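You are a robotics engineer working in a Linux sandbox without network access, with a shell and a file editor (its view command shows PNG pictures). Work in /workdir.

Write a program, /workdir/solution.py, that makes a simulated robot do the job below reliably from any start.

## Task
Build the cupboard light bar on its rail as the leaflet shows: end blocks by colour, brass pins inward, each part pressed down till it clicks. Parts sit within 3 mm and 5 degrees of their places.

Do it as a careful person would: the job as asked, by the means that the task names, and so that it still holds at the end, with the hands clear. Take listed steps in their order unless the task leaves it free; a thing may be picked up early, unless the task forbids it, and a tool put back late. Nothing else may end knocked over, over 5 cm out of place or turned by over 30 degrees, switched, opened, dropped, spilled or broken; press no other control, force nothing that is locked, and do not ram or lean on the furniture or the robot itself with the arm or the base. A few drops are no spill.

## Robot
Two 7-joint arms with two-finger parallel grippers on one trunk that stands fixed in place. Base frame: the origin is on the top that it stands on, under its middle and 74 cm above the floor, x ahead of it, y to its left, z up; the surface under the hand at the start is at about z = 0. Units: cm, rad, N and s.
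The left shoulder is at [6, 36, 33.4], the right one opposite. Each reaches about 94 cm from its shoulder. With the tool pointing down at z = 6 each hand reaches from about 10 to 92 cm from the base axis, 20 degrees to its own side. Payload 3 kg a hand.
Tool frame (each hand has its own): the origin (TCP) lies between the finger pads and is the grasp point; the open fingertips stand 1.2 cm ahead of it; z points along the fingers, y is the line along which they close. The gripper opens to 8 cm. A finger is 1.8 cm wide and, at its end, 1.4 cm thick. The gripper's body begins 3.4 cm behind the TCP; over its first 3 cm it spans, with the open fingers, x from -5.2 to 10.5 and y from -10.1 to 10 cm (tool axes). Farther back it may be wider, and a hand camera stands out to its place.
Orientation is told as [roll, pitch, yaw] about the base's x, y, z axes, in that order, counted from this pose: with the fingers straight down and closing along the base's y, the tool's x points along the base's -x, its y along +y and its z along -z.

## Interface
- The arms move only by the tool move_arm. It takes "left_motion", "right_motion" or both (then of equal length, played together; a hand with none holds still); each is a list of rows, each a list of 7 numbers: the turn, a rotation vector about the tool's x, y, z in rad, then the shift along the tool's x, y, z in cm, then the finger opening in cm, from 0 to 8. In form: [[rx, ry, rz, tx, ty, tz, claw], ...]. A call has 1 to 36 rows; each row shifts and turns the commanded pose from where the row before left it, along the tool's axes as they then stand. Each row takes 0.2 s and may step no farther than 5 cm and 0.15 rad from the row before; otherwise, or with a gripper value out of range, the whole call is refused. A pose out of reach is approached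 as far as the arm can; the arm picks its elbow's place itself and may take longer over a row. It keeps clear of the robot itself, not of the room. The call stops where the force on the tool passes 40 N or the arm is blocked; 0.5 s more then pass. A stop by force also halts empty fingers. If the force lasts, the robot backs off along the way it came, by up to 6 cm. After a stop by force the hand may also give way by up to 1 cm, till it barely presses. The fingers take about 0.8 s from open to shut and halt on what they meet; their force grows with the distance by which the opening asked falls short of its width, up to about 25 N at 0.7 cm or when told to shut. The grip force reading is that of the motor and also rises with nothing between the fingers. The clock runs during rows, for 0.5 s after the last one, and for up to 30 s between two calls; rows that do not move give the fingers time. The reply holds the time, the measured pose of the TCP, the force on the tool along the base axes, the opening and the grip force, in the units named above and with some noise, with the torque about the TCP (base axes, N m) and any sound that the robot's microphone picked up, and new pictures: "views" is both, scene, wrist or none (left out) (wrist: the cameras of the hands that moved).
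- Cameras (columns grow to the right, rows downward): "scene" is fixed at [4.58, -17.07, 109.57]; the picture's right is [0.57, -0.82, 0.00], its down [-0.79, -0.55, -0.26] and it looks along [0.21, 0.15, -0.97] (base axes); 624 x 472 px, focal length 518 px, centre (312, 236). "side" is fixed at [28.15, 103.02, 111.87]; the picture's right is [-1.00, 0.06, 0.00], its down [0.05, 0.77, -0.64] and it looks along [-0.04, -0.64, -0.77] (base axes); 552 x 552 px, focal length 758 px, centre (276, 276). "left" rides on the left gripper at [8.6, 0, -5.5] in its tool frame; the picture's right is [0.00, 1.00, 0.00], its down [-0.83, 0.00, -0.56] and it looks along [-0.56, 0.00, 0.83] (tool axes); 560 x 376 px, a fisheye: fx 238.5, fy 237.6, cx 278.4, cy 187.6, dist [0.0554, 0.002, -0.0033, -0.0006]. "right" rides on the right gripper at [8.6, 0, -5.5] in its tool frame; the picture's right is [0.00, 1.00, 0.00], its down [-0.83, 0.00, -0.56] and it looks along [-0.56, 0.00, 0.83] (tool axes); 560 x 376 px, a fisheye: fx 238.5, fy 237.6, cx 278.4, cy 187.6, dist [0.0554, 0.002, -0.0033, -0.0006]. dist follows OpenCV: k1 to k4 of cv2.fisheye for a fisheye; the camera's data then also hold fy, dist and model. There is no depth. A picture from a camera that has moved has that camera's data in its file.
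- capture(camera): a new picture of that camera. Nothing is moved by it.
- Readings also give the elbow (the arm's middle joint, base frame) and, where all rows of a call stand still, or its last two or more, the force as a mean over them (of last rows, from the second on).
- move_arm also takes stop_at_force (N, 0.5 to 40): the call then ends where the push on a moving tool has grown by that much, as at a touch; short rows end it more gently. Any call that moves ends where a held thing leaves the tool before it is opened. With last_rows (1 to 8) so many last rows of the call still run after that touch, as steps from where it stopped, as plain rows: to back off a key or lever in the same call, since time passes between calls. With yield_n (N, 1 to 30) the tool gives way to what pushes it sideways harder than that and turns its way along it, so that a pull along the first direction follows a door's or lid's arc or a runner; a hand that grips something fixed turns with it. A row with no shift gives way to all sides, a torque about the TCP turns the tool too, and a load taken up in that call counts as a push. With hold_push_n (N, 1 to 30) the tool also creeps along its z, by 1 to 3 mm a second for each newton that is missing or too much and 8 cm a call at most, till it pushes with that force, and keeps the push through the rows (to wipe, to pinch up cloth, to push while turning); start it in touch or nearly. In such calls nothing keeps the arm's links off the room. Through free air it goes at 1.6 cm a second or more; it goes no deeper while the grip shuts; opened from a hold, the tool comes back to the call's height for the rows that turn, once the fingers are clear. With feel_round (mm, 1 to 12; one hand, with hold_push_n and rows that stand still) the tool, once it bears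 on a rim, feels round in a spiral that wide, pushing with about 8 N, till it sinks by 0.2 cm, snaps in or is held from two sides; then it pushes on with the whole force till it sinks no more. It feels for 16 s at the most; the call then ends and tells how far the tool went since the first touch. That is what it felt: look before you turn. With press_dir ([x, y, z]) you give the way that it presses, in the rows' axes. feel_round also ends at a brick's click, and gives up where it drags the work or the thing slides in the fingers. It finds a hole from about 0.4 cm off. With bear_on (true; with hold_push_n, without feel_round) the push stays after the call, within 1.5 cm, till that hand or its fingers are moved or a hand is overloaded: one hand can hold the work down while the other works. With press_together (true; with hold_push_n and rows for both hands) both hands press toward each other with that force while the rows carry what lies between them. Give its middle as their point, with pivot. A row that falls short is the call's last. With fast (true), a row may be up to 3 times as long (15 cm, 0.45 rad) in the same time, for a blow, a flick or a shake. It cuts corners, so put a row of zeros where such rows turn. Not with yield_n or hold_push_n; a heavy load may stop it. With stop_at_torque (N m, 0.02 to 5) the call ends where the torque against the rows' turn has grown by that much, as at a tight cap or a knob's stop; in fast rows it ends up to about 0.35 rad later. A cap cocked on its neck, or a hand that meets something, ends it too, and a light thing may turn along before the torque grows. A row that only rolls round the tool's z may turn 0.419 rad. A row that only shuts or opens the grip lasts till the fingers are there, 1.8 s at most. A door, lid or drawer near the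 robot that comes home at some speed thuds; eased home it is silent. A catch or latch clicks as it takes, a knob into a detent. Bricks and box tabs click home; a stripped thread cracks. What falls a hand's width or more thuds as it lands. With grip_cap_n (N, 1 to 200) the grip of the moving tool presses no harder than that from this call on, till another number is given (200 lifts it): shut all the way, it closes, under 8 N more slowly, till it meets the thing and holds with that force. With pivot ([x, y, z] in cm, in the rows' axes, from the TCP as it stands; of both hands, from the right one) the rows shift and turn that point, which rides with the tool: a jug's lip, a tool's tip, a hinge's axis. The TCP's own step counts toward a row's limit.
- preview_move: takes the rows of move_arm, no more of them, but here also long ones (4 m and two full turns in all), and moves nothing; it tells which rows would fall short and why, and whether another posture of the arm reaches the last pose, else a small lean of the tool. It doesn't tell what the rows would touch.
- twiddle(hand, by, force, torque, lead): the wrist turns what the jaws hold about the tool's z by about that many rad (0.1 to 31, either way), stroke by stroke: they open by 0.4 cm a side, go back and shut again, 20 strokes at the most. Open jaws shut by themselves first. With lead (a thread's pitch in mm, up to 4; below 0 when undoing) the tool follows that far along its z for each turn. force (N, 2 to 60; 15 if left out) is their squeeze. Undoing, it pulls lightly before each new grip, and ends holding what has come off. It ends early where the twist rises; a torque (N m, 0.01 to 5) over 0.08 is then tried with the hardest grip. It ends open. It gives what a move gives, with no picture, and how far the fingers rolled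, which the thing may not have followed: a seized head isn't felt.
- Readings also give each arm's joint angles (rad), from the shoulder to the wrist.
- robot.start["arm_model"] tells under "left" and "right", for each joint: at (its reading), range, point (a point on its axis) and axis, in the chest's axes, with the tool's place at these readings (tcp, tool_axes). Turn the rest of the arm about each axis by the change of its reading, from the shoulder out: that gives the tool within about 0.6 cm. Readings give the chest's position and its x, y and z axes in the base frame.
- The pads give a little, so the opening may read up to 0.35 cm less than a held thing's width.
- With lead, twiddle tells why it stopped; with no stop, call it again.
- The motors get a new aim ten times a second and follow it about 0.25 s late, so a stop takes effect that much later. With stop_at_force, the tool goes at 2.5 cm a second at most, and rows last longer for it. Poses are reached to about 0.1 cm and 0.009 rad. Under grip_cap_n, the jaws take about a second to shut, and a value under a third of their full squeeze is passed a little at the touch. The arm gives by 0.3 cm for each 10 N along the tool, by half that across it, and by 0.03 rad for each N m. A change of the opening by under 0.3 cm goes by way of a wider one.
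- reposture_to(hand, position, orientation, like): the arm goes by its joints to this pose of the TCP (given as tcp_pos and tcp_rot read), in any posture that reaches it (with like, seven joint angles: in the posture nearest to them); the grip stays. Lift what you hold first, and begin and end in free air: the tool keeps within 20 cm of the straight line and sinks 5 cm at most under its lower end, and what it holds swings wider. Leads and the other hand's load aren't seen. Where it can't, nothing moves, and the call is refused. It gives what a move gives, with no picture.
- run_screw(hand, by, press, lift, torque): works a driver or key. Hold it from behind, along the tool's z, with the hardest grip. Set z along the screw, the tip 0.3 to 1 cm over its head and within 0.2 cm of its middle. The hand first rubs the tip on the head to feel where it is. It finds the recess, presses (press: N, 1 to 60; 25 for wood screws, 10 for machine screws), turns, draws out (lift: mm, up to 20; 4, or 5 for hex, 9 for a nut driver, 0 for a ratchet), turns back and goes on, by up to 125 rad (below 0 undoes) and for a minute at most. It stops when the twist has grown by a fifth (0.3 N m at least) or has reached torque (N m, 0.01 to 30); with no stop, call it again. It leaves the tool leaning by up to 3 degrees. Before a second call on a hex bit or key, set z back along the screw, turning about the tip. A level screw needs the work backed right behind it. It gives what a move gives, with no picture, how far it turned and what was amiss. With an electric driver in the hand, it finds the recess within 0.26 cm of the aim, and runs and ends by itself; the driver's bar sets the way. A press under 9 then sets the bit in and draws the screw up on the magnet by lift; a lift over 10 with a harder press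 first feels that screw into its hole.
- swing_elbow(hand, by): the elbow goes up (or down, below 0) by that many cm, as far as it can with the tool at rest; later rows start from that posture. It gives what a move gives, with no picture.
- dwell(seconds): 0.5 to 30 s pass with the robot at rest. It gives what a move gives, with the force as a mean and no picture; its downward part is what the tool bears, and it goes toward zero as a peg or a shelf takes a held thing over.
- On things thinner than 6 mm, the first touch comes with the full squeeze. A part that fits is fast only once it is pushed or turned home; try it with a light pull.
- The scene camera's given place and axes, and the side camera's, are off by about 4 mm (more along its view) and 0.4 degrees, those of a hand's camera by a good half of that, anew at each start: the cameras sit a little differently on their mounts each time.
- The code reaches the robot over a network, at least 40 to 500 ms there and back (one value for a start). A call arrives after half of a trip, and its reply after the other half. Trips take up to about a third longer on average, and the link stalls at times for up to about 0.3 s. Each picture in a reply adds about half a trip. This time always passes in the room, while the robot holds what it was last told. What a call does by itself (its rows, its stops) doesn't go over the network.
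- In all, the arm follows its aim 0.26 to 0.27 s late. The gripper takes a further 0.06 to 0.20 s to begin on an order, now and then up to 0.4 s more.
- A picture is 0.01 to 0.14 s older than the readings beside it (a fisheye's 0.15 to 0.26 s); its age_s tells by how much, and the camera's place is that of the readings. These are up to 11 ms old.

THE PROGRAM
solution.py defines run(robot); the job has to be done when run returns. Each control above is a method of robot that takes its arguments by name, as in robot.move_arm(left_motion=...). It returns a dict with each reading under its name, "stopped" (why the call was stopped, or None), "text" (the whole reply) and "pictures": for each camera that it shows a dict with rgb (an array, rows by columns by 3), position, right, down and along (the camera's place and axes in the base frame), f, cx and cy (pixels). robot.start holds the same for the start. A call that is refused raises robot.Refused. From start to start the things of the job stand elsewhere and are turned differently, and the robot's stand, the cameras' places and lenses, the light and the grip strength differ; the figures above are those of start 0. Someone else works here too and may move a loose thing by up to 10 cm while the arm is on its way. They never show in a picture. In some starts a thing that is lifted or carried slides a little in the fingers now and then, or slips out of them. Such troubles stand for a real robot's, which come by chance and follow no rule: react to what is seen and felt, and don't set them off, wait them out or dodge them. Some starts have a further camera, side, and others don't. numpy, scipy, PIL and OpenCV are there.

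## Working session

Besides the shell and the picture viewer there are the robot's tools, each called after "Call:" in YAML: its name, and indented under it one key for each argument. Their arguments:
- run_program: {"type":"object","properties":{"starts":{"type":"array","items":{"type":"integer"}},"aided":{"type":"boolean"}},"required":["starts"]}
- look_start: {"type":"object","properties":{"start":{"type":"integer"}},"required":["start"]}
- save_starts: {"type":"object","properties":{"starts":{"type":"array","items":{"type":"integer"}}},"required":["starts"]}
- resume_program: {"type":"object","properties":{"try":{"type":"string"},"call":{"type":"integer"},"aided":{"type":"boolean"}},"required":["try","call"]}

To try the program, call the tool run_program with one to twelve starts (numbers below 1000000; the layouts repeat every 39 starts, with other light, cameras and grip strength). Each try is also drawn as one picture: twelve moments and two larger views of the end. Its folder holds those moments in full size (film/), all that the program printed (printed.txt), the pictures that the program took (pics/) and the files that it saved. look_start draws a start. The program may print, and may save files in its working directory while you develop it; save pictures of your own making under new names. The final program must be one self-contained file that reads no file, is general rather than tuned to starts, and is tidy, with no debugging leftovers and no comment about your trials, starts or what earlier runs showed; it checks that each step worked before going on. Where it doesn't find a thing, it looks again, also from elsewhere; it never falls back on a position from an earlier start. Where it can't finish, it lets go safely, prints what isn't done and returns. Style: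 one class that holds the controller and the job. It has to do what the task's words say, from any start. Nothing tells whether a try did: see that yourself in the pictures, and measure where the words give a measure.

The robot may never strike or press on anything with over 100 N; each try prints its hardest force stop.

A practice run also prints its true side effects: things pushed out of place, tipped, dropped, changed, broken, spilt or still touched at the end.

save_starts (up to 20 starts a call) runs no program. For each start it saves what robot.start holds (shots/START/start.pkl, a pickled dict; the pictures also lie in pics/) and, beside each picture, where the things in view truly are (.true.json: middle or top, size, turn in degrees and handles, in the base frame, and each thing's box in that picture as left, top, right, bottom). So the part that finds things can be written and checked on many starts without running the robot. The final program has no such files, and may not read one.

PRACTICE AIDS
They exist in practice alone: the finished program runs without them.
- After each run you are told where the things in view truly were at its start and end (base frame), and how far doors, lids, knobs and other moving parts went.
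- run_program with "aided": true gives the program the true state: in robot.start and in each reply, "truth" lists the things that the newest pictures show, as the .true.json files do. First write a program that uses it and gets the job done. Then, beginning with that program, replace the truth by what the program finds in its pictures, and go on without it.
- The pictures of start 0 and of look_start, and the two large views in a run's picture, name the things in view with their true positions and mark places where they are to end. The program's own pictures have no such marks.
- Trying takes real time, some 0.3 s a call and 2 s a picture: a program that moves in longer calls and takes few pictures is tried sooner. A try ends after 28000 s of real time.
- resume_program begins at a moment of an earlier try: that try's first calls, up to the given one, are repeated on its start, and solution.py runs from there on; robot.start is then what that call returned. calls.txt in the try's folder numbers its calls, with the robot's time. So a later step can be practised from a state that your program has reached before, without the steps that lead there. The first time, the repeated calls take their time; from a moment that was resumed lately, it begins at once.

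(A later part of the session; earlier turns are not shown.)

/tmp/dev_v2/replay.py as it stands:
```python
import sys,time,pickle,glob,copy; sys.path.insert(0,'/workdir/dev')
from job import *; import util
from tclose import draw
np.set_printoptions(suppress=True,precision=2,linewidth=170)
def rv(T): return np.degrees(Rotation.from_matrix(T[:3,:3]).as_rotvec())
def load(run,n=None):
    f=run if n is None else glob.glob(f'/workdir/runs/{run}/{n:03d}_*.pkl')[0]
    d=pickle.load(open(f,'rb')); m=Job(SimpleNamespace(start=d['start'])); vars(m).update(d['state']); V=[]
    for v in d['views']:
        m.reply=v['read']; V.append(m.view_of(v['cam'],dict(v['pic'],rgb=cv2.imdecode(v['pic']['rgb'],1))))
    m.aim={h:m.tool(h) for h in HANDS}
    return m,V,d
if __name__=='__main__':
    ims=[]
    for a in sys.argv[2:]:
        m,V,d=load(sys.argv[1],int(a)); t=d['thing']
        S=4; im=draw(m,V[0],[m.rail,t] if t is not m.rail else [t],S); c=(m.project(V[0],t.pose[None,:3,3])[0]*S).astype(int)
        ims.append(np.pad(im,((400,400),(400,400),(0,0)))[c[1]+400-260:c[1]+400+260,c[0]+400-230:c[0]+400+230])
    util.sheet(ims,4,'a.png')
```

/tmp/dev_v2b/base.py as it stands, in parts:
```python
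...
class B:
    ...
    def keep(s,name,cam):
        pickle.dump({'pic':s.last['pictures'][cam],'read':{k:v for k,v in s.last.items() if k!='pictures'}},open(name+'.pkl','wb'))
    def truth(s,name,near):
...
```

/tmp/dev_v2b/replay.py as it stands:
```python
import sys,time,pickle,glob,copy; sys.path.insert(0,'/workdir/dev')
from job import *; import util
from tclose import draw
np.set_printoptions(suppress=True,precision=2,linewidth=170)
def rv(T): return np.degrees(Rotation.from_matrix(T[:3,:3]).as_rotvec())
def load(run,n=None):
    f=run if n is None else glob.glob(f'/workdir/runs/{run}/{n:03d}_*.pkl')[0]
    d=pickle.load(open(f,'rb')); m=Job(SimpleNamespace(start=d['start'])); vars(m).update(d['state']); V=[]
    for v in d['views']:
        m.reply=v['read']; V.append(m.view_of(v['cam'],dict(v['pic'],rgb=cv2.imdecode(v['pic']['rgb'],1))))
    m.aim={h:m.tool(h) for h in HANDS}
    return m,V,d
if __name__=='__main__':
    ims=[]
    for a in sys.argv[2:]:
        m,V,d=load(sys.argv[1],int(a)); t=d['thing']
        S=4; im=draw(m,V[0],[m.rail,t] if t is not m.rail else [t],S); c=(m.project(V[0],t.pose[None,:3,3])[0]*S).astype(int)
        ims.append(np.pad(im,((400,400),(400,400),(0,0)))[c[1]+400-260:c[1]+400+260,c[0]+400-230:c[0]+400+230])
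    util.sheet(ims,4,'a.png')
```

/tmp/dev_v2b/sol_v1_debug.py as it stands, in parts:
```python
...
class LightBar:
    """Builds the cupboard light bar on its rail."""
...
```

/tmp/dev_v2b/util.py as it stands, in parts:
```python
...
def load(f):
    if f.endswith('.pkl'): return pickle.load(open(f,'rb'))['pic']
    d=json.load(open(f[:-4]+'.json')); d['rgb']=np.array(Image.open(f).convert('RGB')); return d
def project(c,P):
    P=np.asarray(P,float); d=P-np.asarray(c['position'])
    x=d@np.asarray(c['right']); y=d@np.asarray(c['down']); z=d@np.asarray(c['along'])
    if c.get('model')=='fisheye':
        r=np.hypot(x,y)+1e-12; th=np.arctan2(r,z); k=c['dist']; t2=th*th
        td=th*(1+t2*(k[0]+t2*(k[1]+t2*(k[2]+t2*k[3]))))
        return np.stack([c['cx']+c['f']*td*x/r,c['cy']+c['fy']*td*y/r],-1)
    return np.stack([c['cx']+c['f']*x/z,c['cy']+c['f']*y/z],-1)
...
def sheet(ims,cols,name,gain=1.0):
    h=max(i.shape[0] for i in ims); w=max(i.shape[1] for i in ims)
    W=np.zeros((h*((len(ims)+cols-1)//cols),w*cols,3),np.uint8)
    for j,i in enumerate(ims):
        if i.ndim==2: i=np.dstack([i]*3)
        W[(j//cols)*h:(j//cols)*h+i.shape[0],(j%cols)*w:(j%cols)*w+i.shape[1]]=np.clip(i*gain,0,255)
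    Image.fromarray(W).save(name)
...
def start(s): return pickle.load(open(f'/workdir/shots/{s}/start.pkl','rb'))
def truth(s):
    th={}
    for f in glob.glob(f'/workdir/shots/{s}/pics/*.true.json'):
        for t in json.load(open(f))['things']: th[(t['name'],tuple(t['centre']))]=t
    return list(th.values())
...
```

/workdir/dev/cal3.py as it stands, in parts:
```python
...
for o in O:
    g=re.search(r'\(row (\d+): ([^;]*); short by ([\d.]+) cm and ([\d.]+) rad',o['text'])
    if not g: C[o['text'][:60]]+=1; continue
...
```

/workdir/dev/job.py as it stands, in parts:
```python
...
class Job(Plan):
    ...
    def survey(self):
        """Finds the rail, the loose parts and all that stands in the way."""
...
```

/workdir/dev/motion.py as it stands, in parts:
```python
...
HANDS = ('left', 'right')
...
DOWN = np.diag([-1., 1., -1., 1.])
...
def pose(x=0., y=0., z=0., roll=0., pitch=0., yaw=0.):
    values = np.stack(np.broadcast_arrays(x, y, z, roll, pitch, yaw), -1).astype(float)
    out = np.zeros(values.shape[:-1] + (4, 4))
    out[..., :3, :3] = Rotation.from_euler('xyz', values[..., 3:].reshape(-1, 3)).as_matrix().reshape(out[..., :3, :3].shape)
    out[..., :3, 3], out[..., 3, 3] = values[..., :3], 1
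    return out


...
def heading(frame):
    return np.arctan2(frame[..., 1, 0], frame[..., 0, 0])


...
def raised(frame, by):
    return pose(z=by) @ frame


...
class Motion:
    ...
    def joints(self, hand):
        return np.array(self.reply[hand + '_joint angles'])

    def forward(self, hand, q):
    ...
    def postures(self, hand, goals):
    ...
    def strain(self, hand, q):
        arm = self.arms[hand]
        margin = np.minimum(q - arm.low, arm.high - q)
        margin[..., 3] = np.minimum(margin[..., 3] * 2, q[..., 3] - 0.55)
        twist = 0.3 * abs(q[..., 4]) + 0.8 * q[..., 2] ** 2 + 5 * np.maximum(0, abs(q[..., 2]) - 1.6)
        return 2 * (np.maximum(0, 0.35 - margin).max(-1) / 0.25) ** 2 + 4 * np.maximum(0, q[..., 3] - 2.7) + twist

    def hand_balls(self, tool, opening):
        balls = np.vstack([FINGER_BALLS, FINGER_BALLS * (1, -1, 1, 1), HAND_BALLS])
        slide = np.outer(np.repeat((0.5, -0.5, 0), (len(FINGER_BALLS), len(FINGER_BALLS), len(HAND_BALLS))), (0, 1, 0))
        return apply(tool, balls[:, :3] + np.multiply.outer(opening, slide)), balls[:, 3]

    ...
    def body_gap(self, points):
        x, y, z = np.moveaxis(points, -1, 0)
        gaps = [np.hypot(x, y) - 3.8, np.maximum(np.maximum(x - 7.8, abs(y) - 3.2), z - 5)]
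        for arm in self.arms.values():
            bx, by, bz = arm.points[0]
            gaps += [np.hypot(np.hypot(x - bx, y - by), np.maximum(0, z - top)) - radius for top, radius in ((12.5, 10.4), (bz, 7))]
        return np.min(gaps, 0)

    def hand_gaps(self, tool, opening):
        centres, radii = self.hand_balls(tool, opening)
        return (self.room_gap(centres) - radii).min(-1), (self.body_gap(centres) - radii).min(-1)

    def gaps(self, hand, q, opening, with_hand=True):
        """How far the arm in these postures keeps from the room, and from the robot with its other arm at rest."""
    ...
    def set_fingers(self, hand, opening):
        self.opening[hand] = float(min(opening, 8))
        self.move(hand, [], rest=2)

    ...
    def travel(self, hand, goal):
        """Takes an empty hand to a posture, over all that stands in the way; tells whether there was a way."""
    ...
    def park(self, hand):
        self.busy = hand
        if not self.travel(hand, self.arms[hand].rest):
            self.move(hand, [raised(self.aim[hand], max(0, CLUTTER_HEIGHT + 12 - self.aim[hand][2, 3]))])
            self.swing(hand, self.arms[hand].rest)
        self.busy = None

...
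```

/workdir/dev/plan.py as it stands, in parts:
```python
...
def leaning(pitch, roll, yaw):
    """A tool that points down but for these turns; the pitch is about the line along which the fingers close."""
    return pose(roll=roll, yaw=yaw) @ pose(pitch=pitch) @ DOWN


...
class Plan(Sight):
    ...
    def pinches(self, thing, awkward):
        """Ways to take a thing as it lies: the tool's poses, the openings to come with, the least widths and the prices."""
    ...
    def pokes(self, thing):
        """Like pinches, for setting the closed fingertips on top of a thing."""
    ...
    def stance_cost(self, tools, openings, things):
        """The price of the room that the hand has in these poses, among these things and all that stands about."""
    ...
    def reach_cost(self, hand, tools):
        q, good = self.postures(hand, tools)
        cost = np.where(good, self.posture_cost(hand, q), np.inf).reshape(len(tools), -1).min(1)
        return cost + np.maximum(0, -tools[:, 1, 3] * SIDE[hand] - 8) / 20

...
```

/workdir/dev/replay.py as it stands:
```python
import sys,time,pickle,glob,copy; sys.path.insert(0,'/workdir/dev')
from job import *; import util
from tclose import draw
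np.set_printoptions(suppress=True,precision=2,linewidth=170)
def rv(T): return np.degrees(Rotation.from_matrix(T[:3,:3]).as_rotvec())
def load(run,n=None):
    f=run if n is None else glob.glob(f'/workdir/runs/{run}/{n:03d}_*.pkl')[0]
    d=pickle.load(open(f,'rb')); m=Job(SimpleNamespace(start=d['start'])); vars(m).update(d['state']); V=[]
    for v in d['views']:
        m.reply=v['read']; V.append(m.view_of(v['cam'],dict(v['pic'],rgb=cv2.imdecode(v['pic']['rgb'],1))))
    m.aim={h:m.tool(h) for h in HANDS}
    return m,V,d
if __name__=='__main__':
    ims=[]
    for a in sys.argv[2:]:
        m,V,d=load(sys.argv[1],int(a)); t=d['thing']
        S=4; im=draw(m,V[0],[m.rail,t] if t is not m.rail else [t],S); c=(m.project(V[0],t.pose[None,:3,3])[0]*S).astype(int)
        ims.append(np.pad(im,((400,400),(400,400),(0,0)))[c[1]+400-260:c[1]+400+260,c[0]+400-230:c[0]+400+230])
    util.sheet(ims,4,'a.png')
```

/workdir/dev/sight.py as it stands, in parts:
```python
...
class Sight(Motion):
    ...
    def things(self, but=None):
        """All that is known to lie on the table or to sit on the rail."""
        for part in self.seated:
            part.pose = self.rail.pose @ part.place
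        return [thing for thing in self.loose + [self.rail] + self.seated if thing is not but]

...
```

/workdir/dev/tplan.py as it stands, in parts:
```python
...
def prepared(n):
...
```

```bash
cd /workdir/dev; cat > hard.py <<'E'
import util,numpy as np
rows=[]
for n in range(39):
    try: T=util.truth(n)
    except Exception as e: print(n,e); continue
    rail=[t for t in T if t['name']=='light rail'][0]
    out=[]
    for t in T:
        x,y,z=t['centre']
        if t['name'] in('lamp module','power block','sensor block','link piece','opal cover'):
            d=min(np.hypot(x-6,y-36),np.hypot(x-6,y+36))
            if d<19 or x>54 or np.hypot(x,y)<15: out.append('%s(%.0f,%.0f,%d° d%.0f)'%(t['name'][:4],x,y,t['yaw'],d))
    print(n,'rail',np.round(rail['centre'][:2]),len(T),' '.join(out))
E
python hard.py
```

```text
0 rail [30.  8.] 16 link(22,34,-172° d16) opal(56,-22,-122° d52)
1 rail [29.  1.] 16 link(59,-24,-122° d54) link(21,34,-2° d15) opal(19,28,149° d15)
2 rail [30.  6.] 16 lamp(58,36,149° d52) opal(10,6,-165° d31)
3 rail [28.  6.] 16 lamp(56,38,-103° d50)
4 rail [28.  8.] 16 link(24,38,-154° d18)
5 rail [28.  6.] 16 link(11,25,-157° d12) link(56,-25,-142° d51) opal(56,33,-2° d50)
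6 rail [28. 54.] 16 
7 rail [28.  6.] 16 lamp(10,20,-154° d17)
8 rail [28.  6.] 16 lamp(9,21,41° d16) link(21,33,-180° d16) opal(56,40,150° d50)
9 rail [29. 46.] 16 lamp(17,51,94° d19) opal(56,15,-130° d54)
10 rail [29. 19.] 16 lamp(17,45,-40° d14) link(12,24,-118° d13) opal(56,39,96° d50) opal(14,-3,17° d34)
11 rail [30.  8.] 16 opal(55,33,-52° d49)
12 rail [28. 12.] 16 lamp(12,3,84° d34)
13 rail [30.  9.] 16 link(9,20,-12° d16) opal(20,26,87° d17) opal(10,8,7° d29)
14 rail [29. 18.] 16 lamp(18,35,70° d12) link(21,48,3° d19)
15 rail [28. 16.] 16 lamp(22,36,102° d16)
16 rail [20.  5.] 16 link(60,34,-116° d54) link(17,34,178° d12)
17 rail [28.  6.] 16 sens(19,-28,-91° d15) opal(54,41,39° d49)
18 rail [29.  8.] 16 link(14,27,58° d12) link(56,-19,-62° d52)
19 rail [28. 10.] 16 lamp(22,38,-84° d16) link(22,28,95° d17)
20 rail [31.  7.] 16 link(55,-28,-135° d50) opal(14,22,46° d16)
21 rail [28.  6.] 16 
22 rail [28.  6.] 16 lamp(56,37,38° d50) link(20,25,-99° d18) link(25,36,150° d19)
23 rail [20. 20.] 16 link(8,-11,-134° d25) opal(9,24,-1° d12)
24 rail [28.  6.] 16 powe(25,36,-170° d19) sens(18,-26,-20° d16) link(54,44,53° d49)
25 rail [28.  6.] 16 link(56,32,20° d51)
26 rail [24. 11.] 16 lamp(12,20,75° d17) opal(11,3,-82° d33)
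27 rail [28. 10.] 16 lamp(9,19,62° d17) link(17,31,-10° d12) link(60,40,97° d55)
28 rail [29. 17.] 16 lamp(56,-18,-167° d53) link(58,40,82° d52) link(20,38,92° d14)
29 rail [28.  6.] 16 link(61,35,90° d55)
30 rail [28. 16.] 16 lamp(12,20,78° d17) link(16,41,-24° d11)
31 rail [28.  6.] 16 link(17,30,81° d12) link(57,-25,110° d52)
32 rail [26. -2.] 16 link(55,32,61° d50)
33 rail [28.  6.] 16 opal(60,40,-38° d54) opal(59,-22,64° d55)
34 rail [28.  6.] 16 link(14,5,-104° d32)
35 rail [30. 47.] 16 lamp(22,44,96° d18) link(14,50,-112° d16) link(58,15,-143° d56)
36 rail [29.  5.] 16 lamp(13,6,-160° d31) link(16,25,180° d14)
37 rail [28. 46.] 16 opal(19,46,-51° d16)
38 rail [31.  8.] 16 lamp(18,24,14° d17) link(24,31,118° d18) opal(57,-22,109° d53)
```

```bash
cd /workdir/dev; cat base.py | head -50; python - <<'E'
import util,numpy as np,cv2,glob
ims=[]
for n,P in ((14,(18,35,0)),(16,(17,34,0)),(30,(16,41,0)),(5,(11,25,0)),(27,(17,31,0)),(23,(9,24,0))):
    s=util.start(n)
    for cam in ('side','scene'):
        if cam in s['pictures']:
            p=s['pictures'][cam]; u=util.project(p,np.array(P)).astype(int)
            im=np.pad(p['rgb'],((150,150),(150,150),(0,0)))[u[1]+150-100:u[1]+150+80,u[0]+150-90:u[0]+150+90]
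            im=cv2.resize(im,None,fx=2.5,fy=2.5,interpolation=cv2.INTER_CUBIC); cv2.putText(im,f'{n} {cam}',(5,20),0,.7,(255,255,0),2); ims.append(im); break
util.sheet(ims,3,'a.png')
E
```

```text
import numpy as np, cv2, pickle, math, time
from scipy.spatial.transform import Rotation as Rot
R0=np.diag([-1.,1.,-1.])
def ori(yaw,pitch=0,roll=0):
    return Rot.from_euler('xyz',[roll,pitch,yaw]).as_matrix()@R0
class B:
    def __init__(s,robot):
        s.r=robot; s.last=robot.start; s.n=0
        s.cmd={h:s.pose(h) for h in('left','right')}
    def pose(s,h):
        return np.array(s.last[h+'_tcp_pos'],float), Rot.from_euler('xyz',s.last[h+'_tcp_rot']).as_matrix()@R0
    def rows(s,h,way,step=4.0,turn=0.14):
        p,R=s.cmd[h]; rows=[]
        for q,Q,c in way:
            q=np.array(q,float)
            rv=Rot.from_matrix(R.T@Q).as_rotvec()
            n=max(1,int(np.ceil(max(np.linalg.norm(q-p)/step,np.linalg.norm(rv)/turn))))
            d=(q-p)/n
            for i in range(n):
                rows.append([*(rv/n),*(R.T@d),min(8,max(0,c))])
                R=R@Rot.from_rotvec(rv/n).as_matrix()
            p=q
        s.cmd[h]=(p,R)
        return [[float(x) for x in r] for r in rows]
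    def go(s,h,way,views='none',step=4.0,still=0,tag='',**kw):
        rows=s.rows(h,way,step)
        rows+= [[0,0,0,0,0,0,rows[-1][6]]]*still
        while rows:
            s.last=s.r.move_arm(**{h+'_motion':rows[:36]},views=views if len(rows)<=36 else 'none',**kw); rows=rows[36:]
            if s.last['stopped'] or 'out of reach' in s.last['text']: 
                s.show(h,tag); s.cmd[h]=s.pose(h); return s.last
        s.show(h,tag)
        return s.last
    def show(s,h,tag=''):
        l=s.last; p,R=s.pose(h); q,Q=s.cmd[h]
        extra=[x for x in l['text'].split('\n') if not x.startswith(('left_','right_','chest','time','left joints','right joints','truth'))]
        print(tag,'t',l['time'],l[h+'_tcp_pos'],'err',np.round(p-q,2),np.round(Rot.from_matrix(R@Q.T).as_rotvec(),3),'F',l.get(h+'_mean force',l[h+'_force']),'op',l[h+'_opening'],l[h+'_finger_force'],l['stopped'] or '',extra or '')
    def keep(s,name,cam):
        pickle.dump({'pic':s.last['pictures'][cam],'read':{k:v for k,v in s.last.items() if k!='pictures'}},open(name+'.pkl','wb'))
    def truth(s,name,near):
        c=[t for t in s.last['truth'] if t['name']==name]
        return min(c,key=lambda t:np.hypot(t['centre'][0]-near[0],t['centre'][1]-near[1])) if c else None
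```

View /workdir/dev/a.png

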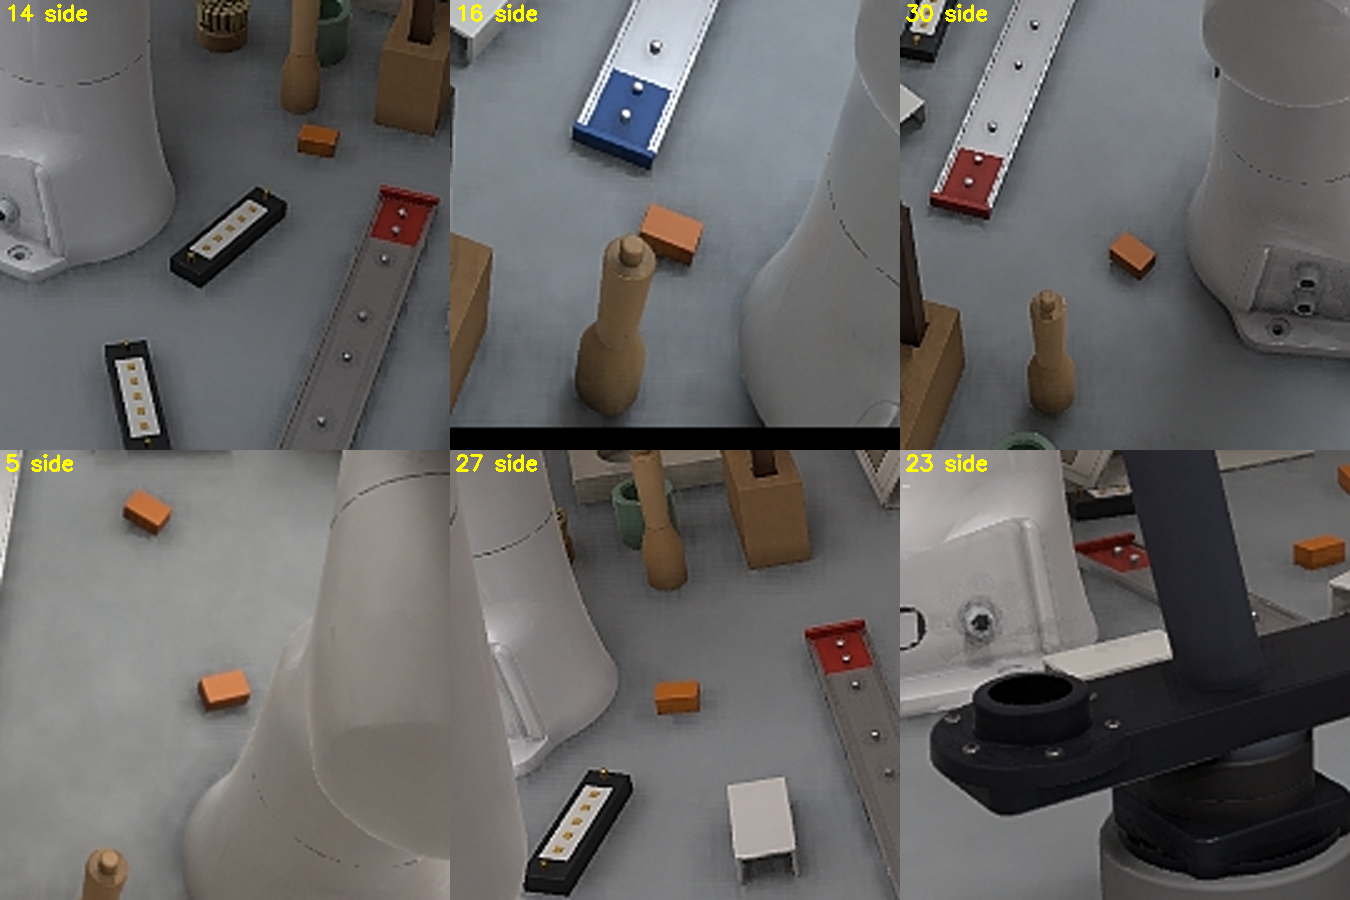

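```bash
cd /workdir/dev; cat gaps.py; echo ----; cat z5.py z6.py z4.py; echo ----; sed -n 1,60p exp3.py; grep -l "clear of\|itself\|own body" ../runs/*/printed.txt | head
```

```text
from tsight import *
def th(t): return SimpleNamespace(kind=KIND[t['name']],pose=pose(*t['centre'][:2],yaw=np.radians(t['yaw'])))
def rim(t):
    l,w,_=SIZE[t.kind]; s=np.linspace(-1,1,40)
    return apply(t.pose,np.vstack([np.c_[s*l,s*0+w*k,s*0+.5] for k in(1,-1)]+[np.c_[s*0+l*k,s*w,s*0+.5] for k in(1,-1)]))
m=SimpleNamespace(seated=[])
for n in range(39):
    T=[th(t) for t in util.truth(n)]; R=[t for t in T if t.kind=='rail'][0]; P=[t for t in T if t is not R]
    g=sorted(Sight.box_gap(m,R,rim(p)).min() for p in P)
    pp=sorted(Sight.box_gap(m,a,rim(b)).min() for i,a in enumerate(P) for b in P[:i])
    L=np.array([(np.linalg.inv(R.pose)@p.pose)[:2,3] for p in P]); W=np.array([p.pose[:2,3] for p in P])
    print(n,len(P),R.pose[:2,3],round(np.degrees(heading(R.pose))),'rail gap',np.round(g[:2],1),'part gap',np.round(pp[:2],1),'x',W[:,0].min(),W[:,0].max(),'y',W[:,1].min(),W[:,1].max())
----
from replay import *
for n in map(int,sys.argv[2:]):
    m,V,d=load(sys.argv[1],n); t=d['thing']; t.pose=d['before']; m.fit([t],V); print(n,t.kind,'%.2f'%t.support,(np.linalg.inv(d['before'])@t.pose)[:2,3])
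from replay import *
KIND={'light rail':'rail','lamp module':'lamp','power block':'power block','sensor block':'sensor block','link piece':'link','opal cover':'cover'}
for run in sys.argv[1:]:
    m,V,d=load(run,1); n=int(run.split('start')[1])%39; m.mounts={k:np.eye(4) for k in m.mounts}; m.loose=[]
    r=m.find_rail(V[:3]); print(run,'rail',r and r.support); m.fit([m.rail],V,(1,.6,.3),calibrate=('scene',)); y=m.rail.pose[1,3]
    P=m.find_parts(V,(0,y-55),(m.wall,y+55),1); T=util.truth(n)
    for p in P:
        e=min((p.pose[:2,3]-t['centre'][:2] for t in T if KIND[t['name']]==p.kind),key=np.linalg.norm)
        print('  %12s %.2f %.2f'%(p.kind,p.score,p.support),e,p.pose[:2,3] if np.linalg.norm(e)>.3 else '')
    print({k:(M[:3,3],rv(M)) for k,M in m.mounts.items()})
from replay import *
import job
def dbg(m,what,p,v,fits): print(p.thing.kind,'rail %.2f'%fits[0][1],'firm %.2f'%fits[0][0],fits[0][3][:2,3],'loose %.2f'%(fits[1][0]+.2),fits[1][3][[0,2],3],'%.1f'%rv(fits[1][3])[1],'LOOSE'*int(fits[1][0]>fits[0][0]))
job.debug=dbg
for n in map(int,sys.argv[2:]):
    m,V,d=load(sys.argv[1],n); h=V[0].camera; m.mounts[h]=d['mount']; m.rail.pose=d['rail0']; m.look=lambda c:V[0]
    print(n,end=' '); t0=time.time(); r=m.measure(SimpleNamespace(hand=h,thing=d['thing'],held=d['held']))
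----
import numpy as np, cv2, pickle, math, time
from scipy.spatial.transform import Rotation as Rot
R0=np.diag([-1.,1.,-1.])
def ori(yaw,pitch=0,roll=0):
    return Rot.from_euler('xyz',[roll,pitch,yaw]).as_matrix()@R0
class B:
    def __init__(s,robot):
        s.r=robot; s.last=robot.start; s.n=0
        s.cmd={h:s.pose(h) for h in('left','right')}
    def pose(s,h):
        return np.array(s.last[h+'_tcp_pos'],float), Rot.from_euler('xyz',s.last[h+'_tcp_rot']).as_matrix()@R0
    def rows(s,h,way,step=4.0,turn=0.14):
        p,R=s.cmd[h]; rows=[]
        for q,Q,c in way:
            q=np.array(q,float)
            rv=Rot.from_matrix(R.T@Q).as_rotvec()
            n=max(1,int(np.ceil(max(np.linalg.norm(q-p)/step,np.linalg.norm(rv)/turn))))
            d=(q-p)/n
            for i in range(n):
                rows.append([*(rv/n),*(R.T@d),min(8,max(0,c))])
                R=R@Rot.from_rotvec(rv/n).as_matrix()
            p=q
        s.cmd[h]=(p,R)
        return [[float(x) for x in r] for r in rows]
    def go(s,h,way,views='none',step=4.0,still=0,tag='',**kw):
        rows=s.rows(h,way,step)
        rows+= [[0,0,0,0,0,0,rows[-1][6]]]*still
        while rows:
            s.last=s.r.move_arm(**{h+'_motion':rows[:36]},views=views if len(rows)<=36 else 'none',**kw); rows=rows[36:]
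            if s.last['stopped'] or 'out of reach' in s.last['text']: 
                s.show(h,tag); s.cmd[h]=s.pose(h); return s.last
        s.show(h,tag)
        return s.last
    def show(s,h,tag=''):
        l=s.last; p,R=s.pose(h); q,Q=s.cmd[h]
        extra=[x for x in l['text'].split('\n') if not x.startswith(('left_','right_','chest','time','left joints','right joints','truth'))]
        print(tag,'t',l['time'],l[h+'_tcp_pos'],'err',np.round(p-q,2),np.round(Rot.from_matrix(R@Q.T).as_rotvec(),3),'F',l.get(h+'_mean force',l[h+'_force']),'op',l[h+'_opening'],l[h+'_finger_force'],l['stopped'] or '',extra or '')
    def keep(s,name,cam):
        pickle.dump({'pic':s.last['pictures'][cam],'read':{k:v for k,v in s.last.items() if k!='pictures'}},open(name+'.pkl','wb'))
    def truth(s,name,near):
        c=[t for t in s.last['truth'] if t['name']==name]
        return min(c,key=lambda t:np.hypot(t['centre'][0]-near[0],t['centre'][1]-near[1])) if c else None
def run(robot):
    b=B(robot); D=np.radians
    T=robot.start['truth']
    b.go('left',[([45,55,42],ori(0),8)],still=1)
    h='right'
    b.go(h,[([40,-10,25],ori(0),8)],still=1)
    def rail():
        t=b.truth('light rail',[30,0]); a=D(t['yaw']); return np.array(t['centre'][:2]),np.array([np.cos(a),np.sin(a)]),a
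    RL=rail()
    def exact(p,R,c,tag):
        b.go(h,[(p,R,c)],still=1,tag='');
        e=b.pose(h)[0]-np.array(p); 
    cnt=[0]
    def job(t,u,w,gz,seat,offs,along=0):
        nonlocal RL
        x,y=t['centre'][:2]; a=D(t['yaw'])+along
        az=math.atan2(y+36,x-6); a=(a-az-0.7+np.pi/2)%np.pi-np.pi/2+az+0.7
        if 'block' in t['name']:
```

```bash
cd /workdir/dev; cat > twhy.py <<'E'
from tplan import *
for n,xy in ((14,(18,35)),(16,(17,34)),(5,(11,25)),(10,(17,45)),(16,(60,34)),(23,(9,24))):
    m=prepared(n); p=min(m.loose,key=lambda p:np.linalg.norm(p.pose[:2,3]-xy))
    print(n,p.kind,p.pose[:2,3],np.degrees(heading(p.pose)).round(),'wall',m.wall)
    for name,(tools,op,w,price) in (('pinch',m.pinches(p,True)),('poke',m.pokes(p))):
        room,body=m.hand_gaps(tools,op); st=m.stance_cost(tools,op,m.things(p)); ok=np.isfinite(st)
        print('  ',name,len(tools),'room ok',(room>.3).sum(),'body ok',(body>.1).sum(),'best body %.1f'%body.max(),'both',((room>.3)&(body>.1)).sum(),'stance ok',ok.sum(),end=' ')
        if ok.any():
            for h in HANDS:
                q,good=m.postures(h,tools[ok]); r,b=m.gaps(h,q,4,with_hand=False); c=m.reach_cost(h,tools[ok])
                print('|',h,'ik',good.sum(),'room',(good&(r>.2)).sum(),'body',(good&(b>-.3)).sum(),'best %.1f'%(c+st[ok]+price[ok]).min(),end=' ')
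        print()
E
python twhy.py
```

```text
14 lamp [18.06 35.11] 70.0 wall 74.5
   pinch 210 room ok 186 body ok 0 best body -2.2 both 0 stance ok 0 
   poke 252 room ok 243 body ok 0 best body -0.3 both 0 stance ok 0 
16 link [17.32 34.01] -1.0 wall 74.5
   pinch 420 room ok 109 body ok 0 best body -1.0 both 0 stance ok 0 
   poke 252 room ok 93 body ok 0 best body -1.0 both 0 stance ok 0 
5 link [11.27 25.  ] 24.0 wall 75.5
   pinch 420 room ok 420 body ok 0 best body -0.8 both 0 stance ok 0 
   poke 252 room ok 249 body ok 0 best body -1.0 both 0 stance ok 0 
10 lamp [17.19 44.57] 140.0 wall 74.5
   pinch 210 room ok 37 body ok 0 best body -1.4 both 0 stance ok 0 
   poke 252 room ok 66 body ok 15 best body 1.6 both 0 stance ok 0 
16 link [59.8  34.36] 64.0 wall 74.5
   pinch 420 room ok 0 body ok 420 best body 41.5 both 0 stance ok 0 
   poke 252 room ok 0 body ok 252 best body 40.8 both 0 stance ok 0 
23 cover [ 8.93 24.21] -0.0 wall 65.0
   pinch 280 room ok 280 body ok 0 best body -0.5 both 0 stance ok 0 
   poke 252 room ok 252 body ok 0 best body -0.4 both 0 stance ok 0 
```

```bash
cd /workdir/dev; cat > probe.py <<'E'

def run(robot):
    import pickle
    m = LightBar(robot)
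    for h in HANDS: m.park(h)
    h = 'right'; out = []
    G = pose(32, 12, 38, yaw=0.8) @ DOWN
    q, good = m.postures(h, G[None]); c = np.where(good, m.strain(h, q), np.inf); m.travel(h, q[c.argmin()]); m.set_fingers(h, 0)
    for bearing in (0, -0.5, -1.0, -1.5, 0.5):
        d = np.array([np.cos(bearing), np.sin(bearing)])
        for turn, pitch, roll, z in ((0, 0, 0, 2.6), (0, -0.38, 0, 2.6), (np.pi, 0, 0, 2.6), (np.pi, .5, 0, 2.6), (np.pi, .85, 0, 2.6), (np.pi, 1.1, 0, 2.6), (np.pi / 2, 0, 0, 2.6), (np.pi, 0, 0, 10), (np.pi, 0, 0, 18)):
            path = [pose(*(np.array([6, 36]) + d * r), z) @ leaning(pitch, roll, bearing + turn) for r in np.arange(23, 7, -0.5)]
            rows = m.rows(h, [raised(path[0], 15)] + path, np.inf, np.inf)
            t = robot.preview_move(right_motion=rows)['text']
            out.append((bearing, turn, pitch, roll, z, path, t))
            print(bearing, round(turn, 1), pitch, z, t[:420].replace('\n', ' | '))
    pickle.dump(out, open('probe.pkl', 'wb'))
E
python build.py probe.py
```

```text
1587 lines
```

Call:
run_program:
  starts: [21]

```text
start 21: the program ran to its end; ended at 17 s after 51 calls; force stops 0; side effects: none; picture: runs/029_start21/film.png
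truly, at the start (base frame, cm): light rail middle [28.5, 5.5, 0.6], turned -90.0 degrees; lamp module middle [14.2, 7.7, 1.1], turned 59.0 degrees; lamp module middle [36.4, 22.4, 1.1], turned -87.0 degrees; lamp module middle [35.1, 1.4, 1.1], turned -98.0 degrees; lamp module middle [34.8, -16.7, 1.1], turned -87.0 degrees; power block middle [34.9, 32.8, 1.1], turned 18.0 degrees; sensor block middle [37.7, -25.6, 1.1], turned -18.0 degrees; link piece middle [52.2, 36.0, 0.7], turned -155.0 degrees; link piece middle [42.7, 32.9, 0.7], turned 167.0 degrees; link piece middle [44.8, -21.0, 0.7], turned -34.0 degrees; link piece middle [39.8, -19.5, 0.7], turned -19.0 degrees; link piece middle [40.6, 39.9, 0.7], turned 132.0 degrees; opal cover middle [46.6, 23.1, 1.2], turned -107.0 degrees; opal cover middle [44.8, 13.8, 1.2], turned -124.0 degrees; opal cover middle [42.4, 1.1, 1.2], turned -115.0 degrees; opal cover middle [42.8, -8.8, 1.2], turned 48.0 degrees
truly, at the end (base frame, cm): light rail middle [28.5, 5.5, 0.6], turned -90.0 degrees; lamp module middle [14.2, 7.7, 1.1], turned 59.0 degrees; lamp module middle [36.4, 22.4, 1.1], turned -87.0 degrees; lamp module middle [35.1, 1.4, 1.1], turned -98.0 degrees; lamp module middle [34.8, -16.7, 1.1], turned -87.0 degrees; power block middle [34.9, 32.8, 1.1], turned 18.0 degrees; sensor block middle [37.7, -25.6, 1.1], turned -18.0 degrees; link piece middle [52.2, 36.0, 0.7], turned -155.0 degrees; link piece middle [42.7, 32.9, 0.7], turned 167.0 degrees; link piece middle [44.8, -21.0, 0.7], turned -34.0 degrees; link piece middle [39.8, -19.5, 0.7], turned -19.0 degrees; link piece middle [40.6, 39.9, 0.7], turned 132.0 degrees; opal cover middle [46.6, 23.1, 1.2], turned -107.0 degrees; opal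 cover middle [44.8, 13.8, 1.2], turned -124.0 degrees; opal cover middle [42.4, 1.1, 1.2], turned -115.0 degrees; opal cover middle [42.8, -8.8, 1.2], turned 48.0 degrees
, 24, 25, 26, 27, 28, 29, 30, 31, 32, 33 (row 1: the arm would meet the other arm; short by 8.1 cm and 0.052 rad; no clear posture reaches the last pose from here)
0.5 0 -0.38 2.6 right hand would fall short: row 1, 2, 3, 4, 5, 6, 7, 8, 9, 10, 11, 12, 13, 14, 15, 16, 17, 18, 19, 20, 21, 22, 23, 24, 25, 26, 27, 28, 29, 30, 31, 32, 33 (row 1: the arm would meet the other arm; short by 14.8 cm and 0.175 rad; no clear posture reaches the last pose from here)
0.5 3.1 0 2.6 right hand would fall short: row 1, 2, 3, 4, 5, 6, 7, 8, 9, 10, 11, 12, 13, 14, 15, 16, 17, 18, 19, 20, 21, 22, 23, 24, 25, 26, 27, 28, 29, 30, 31, 32, 33 (row 1: the arm would meet the other arm; short by 7.2 cm and 0.506 rad; no clear posture reaches the last pose from here)
0.5 3.1 0.5 2.6 right hand would fall short: row 1, 2, 3, 4, 5, 6, 7, 8, 9, 10, 11, 12, 13, 14, 15, 16, 17, 18, 19, 20, 21, 22, 23, 24, 25, 26, 27, 28, 29, 30, 31, 32, 33 (row 1: the arm would meet the other arm; short by 17.3 cm and 1.204 rad; no clear posture reaches the last pose from here)
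0.5 3.1 0.85 2.6 right hand would fall short: row 1, 2, 3, 4, 5, 6, 7, 8, 9, 10, 11, 12, 13, 14, 15, 16, 17, 18, 19, 20, 21, 22, 23, 24, 25, 26, 27, 28, 29, 30, 31, 32, 33 (row 1: the arm would meet the other arm; short by 21.1 cm and 1.484 rad; no clear posture reaches the last pose from here)
0.5 3.1 1.1 2.6 right hand would fall short: row 1, 2, 3, 4, 5, 6, 7, 8, 9, 10, 11, 12, 13, 14, 15, 16, 17, 18, 19, 20, 21, 22, 23, 24, 25, 26, 27, 28, 29, 30, 31, 32, 33 (row 1: the arm would meet the other arm; short by 25.6 cm and 1.798 rad; no clear posture reaches the last pose from here)
0.5 1.6 0 2.6 right hand would fall short: row 1, 2, 3, 4, 5, 6, 7, 8, 9, 10, 11, 12, 13, 14, 15, 16, 17, 18, 19, 20, 21, 22, 23, 24, 25, 26, 27, 28, 29, 30, 31, 32, 33 (row 1: the arm would meet the other arm; short by 8.1 cm and 0.244 rad; no clear posture reaches the last pose from here)
0.5 3.1 0 10 right hand would fall short: row 1, 2, 3, 4, 5, 6, 7, 8, 9, 10, 11, 12, 13, 14, 15, 16, 17, 18, 19, 20, 21, 22, 23, 24, 25, 26, 27, 28, 29, 30, 31, 32, 33 (row 1: the arm is stretched; short by 7.4 cm and 0.559 rad; no clear posture reaches the last pose from here)
0.5 3.1 0 18 right hand would fall short: row 1, 2, 3, 4, 5, 6, 7, 8, 9, 10, 11, 12, 13, 14, 15, 16, 17, 18, 19, 20, 21, 22, 23, 24, 25, 26, 27, 28, 29, 30, 31, 32, 33 (row 1: the arm would meet the other arm; short by 11.7 cm and 0.925 rad; no clear posture reaches the last pose from here)
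```

```bash
cd /workdir/dev; cat > tprobe.py <<'E'
from tplan import *
import re
m=prepared(14)
for b,turn,pitch,roll,z,path,t in pickle.load(open(sys.argv[1],'rb')):
    r=re.search(r'row (\d+)',t)
    if not r: print(b,round(turn,1),pitch,z,'all ok'); continue
    k=int(r.group(1))-2
    if k<0: print(b,round(turn,1),pitch,z,'row1',t[t.find('('):][:70]); continue
    c,rad=m.hand_balls(path[k],0); g=m.body_gap(c)-rad; i=g.argmin()
    print(b,round(turn,1),pitch,z,'r=%.1f'%np.hypot(*(path[k][:2,3]-(6,36))),'model gap %.1f'%g.min(),'ball',i,c[i],'axis dist %.1f'%(np.hypot(*(c[i,:2]-(6,36)))-rad[i]),t[t.find('('):][:150])
E
python tprobe.py ../runs/029_start21/probe.pkl; python - <<'E'
import sys; sys.path.insert(0,'/workdir/dev')
from tplan import *
m=prepared(14)
for h in HANDS: print(m.arms[h].rest, m.forward(h,m.arms[h].rest[None])[1][0], m.arms[h].low,m.arms[h].high)
E
```

```text
0 0 0 2.6 r=23.0 model gap 1.5 ball 26 [20.  36.   8.8] axis dist 11.9 (row 2: the arm would meet the other arm; short by 14.8 cm and 0.0 rad; no clear posture reaches the last pose from here)
0 0 -0.38 2.6 row1 (row 1: the arm would meet the other arm; short by 6.8 cm and 0.192 ra
0 3.1 0 2.6 r=15.0 model gap -1.1 ball 24 [17.3 36.   8.1] axis dist 9.3 (row 18: the arm would meet the robot's body; short by 0.4 cm and 0.0 rad; no clear posture reaches the last pose from here)
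0 3.1 0.5 2.6 row1 (row 1: the arm would meet the other arm; short by 9.2 cm and 0.681 ra
0 3.1 0.85 2.6 row1 (row 1: the arm would meet the other arm; short by 13.6 cm and 1.047 r
0 3.1 1.1 2.6 row1 (row 1: the arm would meet the other arm; short by 16.2 cm and 1.257 r
0 1.6 0 2.6 r=20.0 model gap -0.7 ball 14 [17.9 36.   8.1] axis dist 9.7 (row 8: the arm would meet the robot's body; short by 0.6 cm and 0.0 rad; no clear posture reaches the last pose from here)
0 3.1 0 10 r=21.0 model gap 5.1 ball 24 [23.3 36.  15.5] axis dist 15.3 (row 6: the arm would meet the other arm; short by 0.6 cm and 0.0 rad; no clear posture reaches the last pose from here)
0 3.1 0 18 row1 (row 1: the arm would meet the other arm; short by 0.3 cm and 0.035 ra
-0.5 0 0 2.6 r=21.0 model gap -0.5 ball 26 [16.53 30.25  8.8 ] axis dist 9.9 (row 6: the arm would meet the robot's body; short by 0.4 cm and 0.0 rad; no clear posture reaches the last pose from here)
-0.5 0 -0.38 2.6 row1 (row 1: the arm would meet the other arm; short by 3.7 cm and 0.209 ra
-0.5 3.1 0 2.6 r=15.0 model gap -1.1 ball 24 [15.92 30.58  8.1 ] axis dist 9.3 (row 18: the arm would meet the robot's body; short by 0.7 cm and 0.0 rad; no clear posture reaches the last pose from here)
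-0.5 3.1 0.5 2.6 row1 (row 1: the arm would meet the other arm; short by 3.8 cm and 0.279 ra
-0.5 3.1 0.85 2.6 row1 (row 1: the arm would meet the other arm; short by 8.2 cm and 0.646 ra
-0.5 3.1 1.1 2.6 row1 (row 1: the arm would meet the other arm; short by 10.7 cm and 0.873 r
-0.5 1.6 0 2.6 r=20.5 model gap -0.2 ball 14 [16.88 30.06  8.1 ] axis dist 10.2 (row 7: the arm would meet the robot's body; short by 0.3 cm and 0.0 rad; no clear posture reaches the last pose from here)
-0.5 3.1 0 10 r=16.0 model gap 0.2 ball 24 [16.79 30.1  15.5 ] axis dist 10.3 (row 16: the arm would meet the other arm; short by 0.4 cm and 0.0 rad; no clear posture reaches the last pose from here)
-0.5 3.1 0 18 r=16.5 model gap 3.8 ball 24 [17.23 29.86 23.5 ] axis dist 10.8 (row 15: the arm would meet the other arm; short by 0.4 cm and 0.0 rad; no clear posture reaches the last pose from here)
-1.0 0 0 2.6 r=21.0 model gap -0.5 ball 26 [12.48 25.9   8.8 ] axis dist 9.9 (row 6: the arm would meet the robot's body; short by 0.4 cm and 0.0 rad; no clear posture reaches the last pose from here)
-1.0 0 -0.38 2.6 row1 (row 1: the arm would meet the other arm; short by 4.0 cm and 0.297 ra
-1.0 3.1 0 2.6 r=16.5 model gap 0.4 ball 24 [12.92 25.23  8.1 ] axis dist 10.8 (row 15: the arm would meet the other arm; short by 0.5 cm and 0.0 rad; no clear posture reaches the last pose from here)
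-1.0 3.1 0.5 2.6 row1 (row 1: the arm would meet the other arm; short by 5.2 cm and 0.279 ra
-1.0 3.1 0.85 2.6 row1 (row 1: the arm would meet the other arm; short by 7.9 cm and 0.489 ra
-1.0 3.1 1.1 2.6 row1 (row 1: the arm would meet the other arm; short by 10.1 cm and 0.681 r
-1.0 1.6 0 2.6 r=20.5 model gap -0.2 ball 14 [12.7  25.57  8.1 ] axis dist 10.2 (row 7: the arm would meet the robot's body; short by 0.4 cm and 0.0 rad; no clear posture reaches the last pose from here)
-1.0 3.1 0 10 r=18.5 model gap 2.7 ball 24 [14.   23.55 15.5 ] axis dist 12.8 (row 11: the arm would meet the other arm; short by 0.6 cm and 0.0 rad; no clear posture reaches the last pose from here)
-1.0 3.1 0 18 r=19.0 model gap 6.3 ball 24 [14.27 23.13 23.5 ] axis dist 13.3 (row 10: the arm would meet the other arm; short by 0.6 cm and 0.0 rad; no clear posture reaches the last pose from here)
-1.5 0 0 2.6 row1 (row 1: the arm would meet the robot's body; short by 6.1 cm and 0.436
-1.5 0 -0.38 2.6 row1 (row 1: the arm would meet the robot's body; short by 8.4 cm and 0.611
-1.5 3.1 0 2.6 r=16.0 model gap -0.1 ball 24 [ 6.87 23.73  8.1 ] axis dist 10.3 (row 16: the arm would meet the other arm; short by 0.3 cm and 0.0 rad; no clear posture reaches the last pose from here)
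-1.5 3.1 0.5 2.6 row1 (row 1: the arm would meet the other arm; short by 8.2 cm and 0.244 ra
-1.5 3.1 0.85 2.6 row1 (row 1: the arm would meet the other arm; short by 12.3 cm and 0.454 r
-1.5 3.1 1.1 2.6 row1 (row 1: the arm would meet the other arm; short by 16.4 cm and 0.698 r
-1.5 1.6 0 2.6 row1 (row 1: the arm would meet the other arm; short by 11.4 cm and 0.262 r
-1.5 3.1 0 10 r=18.5 model gap 2.7 ball 24 [ 7.05 21.24 15.5 ] axis dist 12.8 (row 11: the arm would meet the other arm; short by 0.6 cm and 0.0 rad; no clear posture reaches the last pose from here)
-1.5 3.1 0 18 r=19.0 model gap 5.4 ball 26 [ 7.98  8.07 24.2 ] axis dist 25.9 (row 10: the arm would meet the other arm; short by 0.5 cm and 0.0 rad; no clear posture reaches the last pose from here)
0.5 0 0 2.6 row1 (row 1: the arm would meet the other arm; short by 8.1 cm and 0.052 ra
0.5 0 -0.38 2.6 row1 (row 1: the arm would meet the other arm; short by 14.8 cm and 0.175 r
0.5 3.1 0 2.6 row1 (row 1: the arm would meet the other arm; short by 7.2 cm and 0.506 ra
0.5 3.1 0.5 2.6 row1 (row 1: the arm would meet the other arm; short by 17.3 cm and 1.204 r
0.5 3.1 0.85 2.6 row1 (row 1: the arm would meet the other arm; short by 21.1 cm and 1.484 r
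0.5 3.1 1.1 2.6 row1 (row 1: the arm would meet the other arm; short by 25.6 cm and 1.798 r
0.5 1.6 0 2.6 row1 (row 1: the arm would meet the other arm; short by 8.1 cm and 0.244 ra
0.5 3.1 0 10 row1 (row 1: the arm is stretched; short by 7.4 cm and 0.559 rad; no clear 
0.5 3.1 0 18 row1 (row 1: the arm would meet the other arm; short by 11.7 cm and 0.925 r
[-0.53 -0.82 -0.    2.22  0.    1.74 -0.53] [[  6.02  35.98  33.39]
 [  6.02  35.98  33.39]
 [-13.91  24.33  54.98]
 [ -9.04  27.18  61.  ]
 [ 22.4   45.56  75.7 ]
 [ 22.4   45.56  75.7 ]
 [ 30.    50.    65.  ]] [-2.86 -1.73 -2.86  0.1  -2.86 -0.58 -3.65] [2.86 1.73 2.86 3.04 2.86 3.12 2.08]
[-0.53 -0.82  0.    2.22 -0.    1.74 -0.53] [[  6.02 -36.02  33.39]
 [  6.02 -36.02  33.39]
 [-13.93 -24.39  54.97]
 [ -9.07 -27.23  60.99]
 [ 22.4  -45.57  75.7 ]
 [ 22.4  -45.57  75.7 ]
 [ 30.   -50.    65.  ]] [-2.86 -1.73 -2.86  0.1  -2.86 -0.58 -3.65] [2.86 1.73 2.86 3.04 2.86 3.12 2.08]
```

```bash
cd /workdir/dev; cat > probe.py <<'E'

def run(robot):
    import pickle
    m = LightBar(robot); m.survey(); out = []
    for h, bearing in (('left', -0.3), ('right', -0.5), ('right', -1.1), ('left', -1.1)):
        d = np.array([np.cos(bearing), np.sin(bearing)])
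        for turn, pitch, roll, z in ((0, .5, 0, 2.9), (0, .85, 0, 2.9), (0, 1.0, 0, 2.9), (0, 1.3, 0, 2.9), (0, 1.57, 0, 2.9), (np.pi, -.3, 0, 2.9), (np.pi, -.6, 0, 2.9), (np.pi, -1.0, 0, 2.9), (np.pi / 2, 0, 0.7, 2.9), (np.pi / 2, 0, -0.7, 2.9), (0, .85, 0, 8), (np.pi, -.6, 0, 8)):
            path = np.array([pose(*(np.array([6, 36]) + d * r), z) @ leaning(pitch, roll, bearing + turn) for r in np.arange(17, 7, -0.3)])
            S = raised(path[0], 12 - z)
            q, good = m.postures(h, S[None]); room, body = m.gaps(h, q, 0); c = np.where(good & (room > 1) & (body > 0), m.strain(h, q), np.inf)
            if not np.isfinite(c.min()) or not m.travel(h, q[c.argmin()]): print(h, bearing, turn, pitch, 'no start', good.sum(), room.max(), body.max()); continue
            m.set_fingers(h, 0)
            t = robot.preview_move(**{h + '_motion': m.rows(h, path, np.inf, np.inf)})['text']
            out.append((h, m.joints(h), bearing, turn, pitch, roll, z, path, t))
    pickle.dump(out, open('probe.pkl', 'wb'))
E
python build.py probe.py
cat > tprobe.py <<'E'
from tplan import *
import re
m=prepared(14)
for h,q,b,turn,pitch,roll,z,path,t in pickle.load(open(sys.argv[1],'rb')):
    r=re.search(r'row (\d+)',t); head=(h,b,round(turn,1),pitch,roll,z)
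    if not r: print(*head,'all ok'); continue
    k=int(r.group(1))-2
    if k<0: print(*head,'row1',t[t.find('('):][:70]); continue
    c,rad=m.hand_balls(path[k],0); g=m.body_gap(c)-rad; i=g[8:].argmin()+8
    print(*head,'r=%.1f'%np.hypot(*(path[k][:2,3]-(6,36))),'finger gap %.1f hand gap %.1f'%(g[:8].min(),g[8:].min()),'ball',i,'z %.1f'%c[i,2],'axis dist %.1f'%(np.hypot(*(c[i,:2]-(6,36)))-rad[i]),t[t.find(':',40):][:45],q.round(1))
E
```

```text
1585 lines
```

Call:
run_program:
  starts: [21]

```text
start 21: the program ran to its end; ended at 340 s after 226 calls; force stops 0; side effects: none; picture: runs/030_start21/film.png
truly, at the start (base frame, cm): light rail middle [28.5, 5.5, 0.6], turned -90.0 degrees; lamp module middle [14.2, 7.7, 1.1], turned 59.0 degrees; lamp module middle [36.4, 22.4, 1.1], turned -87.0 degrees; lamp module middle [35.1, 1.4, 1.1], turned -98.0 degrees; lamp module middle [34.8, -16.7, 1.1], turned -87.0 degrees; power block middle [34.9, 32.8, 1.1], turned 18.0 degrees; sensor block middle [37.7, -25.6, 1.1], turned -18.0 degrees; link piece middle [52.2, 36.0, 0.7], turned -155.0 degrees; link piece middle [42.7, 32.9, 0.7], turned 167.0 degrees; link piece middle [44.8, -21.0, 0.7], turned -34.0 degrees; link piece middle [39.8, -19.5, 0.7], turned -19.0 degrees; link piece middle [40.6, 39.9, 0.7], turned 132.0 degrees; opal cover middle [46.6, 23.1, 1.2], turned -107.0 degrees; opal cover middle [44.8, 13.8, 1.2], turned -124.0 degrees; opal cover middle [42.4, 1.1, 1.2], turned -115.0 degrees; opal cover middle [42.8, -8.8, 1.2], turned 48.0 degrees
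truly, at the end (base frame, cm): light rail middle [28.5, 5.5, 0.6], turned -90.0 degrees; lamp module middle [14.2, 7.7, 1.1], turned 59.0 degrees; lamp module middle [36.4, 22.4, 1.1], turned -87.0 degrees; lamp module middle [35.1, 1.4, 1.1], turned -98.0 degrees; lamp module middle [34.8, -16.7, 1.1], turned -87.0 degrees; power block middle [34.9, 32.8, 1.1], turned 18.0 degrees; sensor block middle [37.7, -25.6, 1.1], turned -18.0 degrees; link piece middle [52.2, 36.0, 0.7], turned -155.0 degrees; link piece middle [42.7, 32.9, 0.7], turned 167.0 degrees; link piece middle [44.8, -21.0, 0.7], turned -34.0 degrees; link piece middle [39.8, -19.5, 0.7], turned -19.0 degrees; link piece middle [40.6, 39.9, 0.7], turned 132.0 degrees; opal cover middle [46.6, 23.1, 1.2], turned -107.0 degrees; opal cover middle [44.8, 13.8, 1.2], turned -124.0 degrees; opal cover middle [42.4, 1.1, 1.2], turned -115.0 degrees; opal cover middle [42.8, -8.8, 1.2], turned 48.0 degrees
left -0.3 3.141592653589793 -0.3 no start 0 11.11600341796875 6.031140984495629
left -0.3 1.5707963267948966 0 no start 0 15.653242111206055 6.031141856927242
right -0.5 1.5707963267948966 0 no start 7 7.083804130554199 -10.700430754924895
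right -1.1 1.5707963267948966 0 no start 7 11.58824520111084 -10.701303554595633
left -1.1 0 0.5 no start 1 17.31028938293457 6.0311409696324105
left -1.1 3.141592653589793 -0.3 no start 0 16.58121109008789 6.03114097571067
left -1.1 1.5707963267948966 0 no start 0 16.471632766723634 6.03114177733406
```

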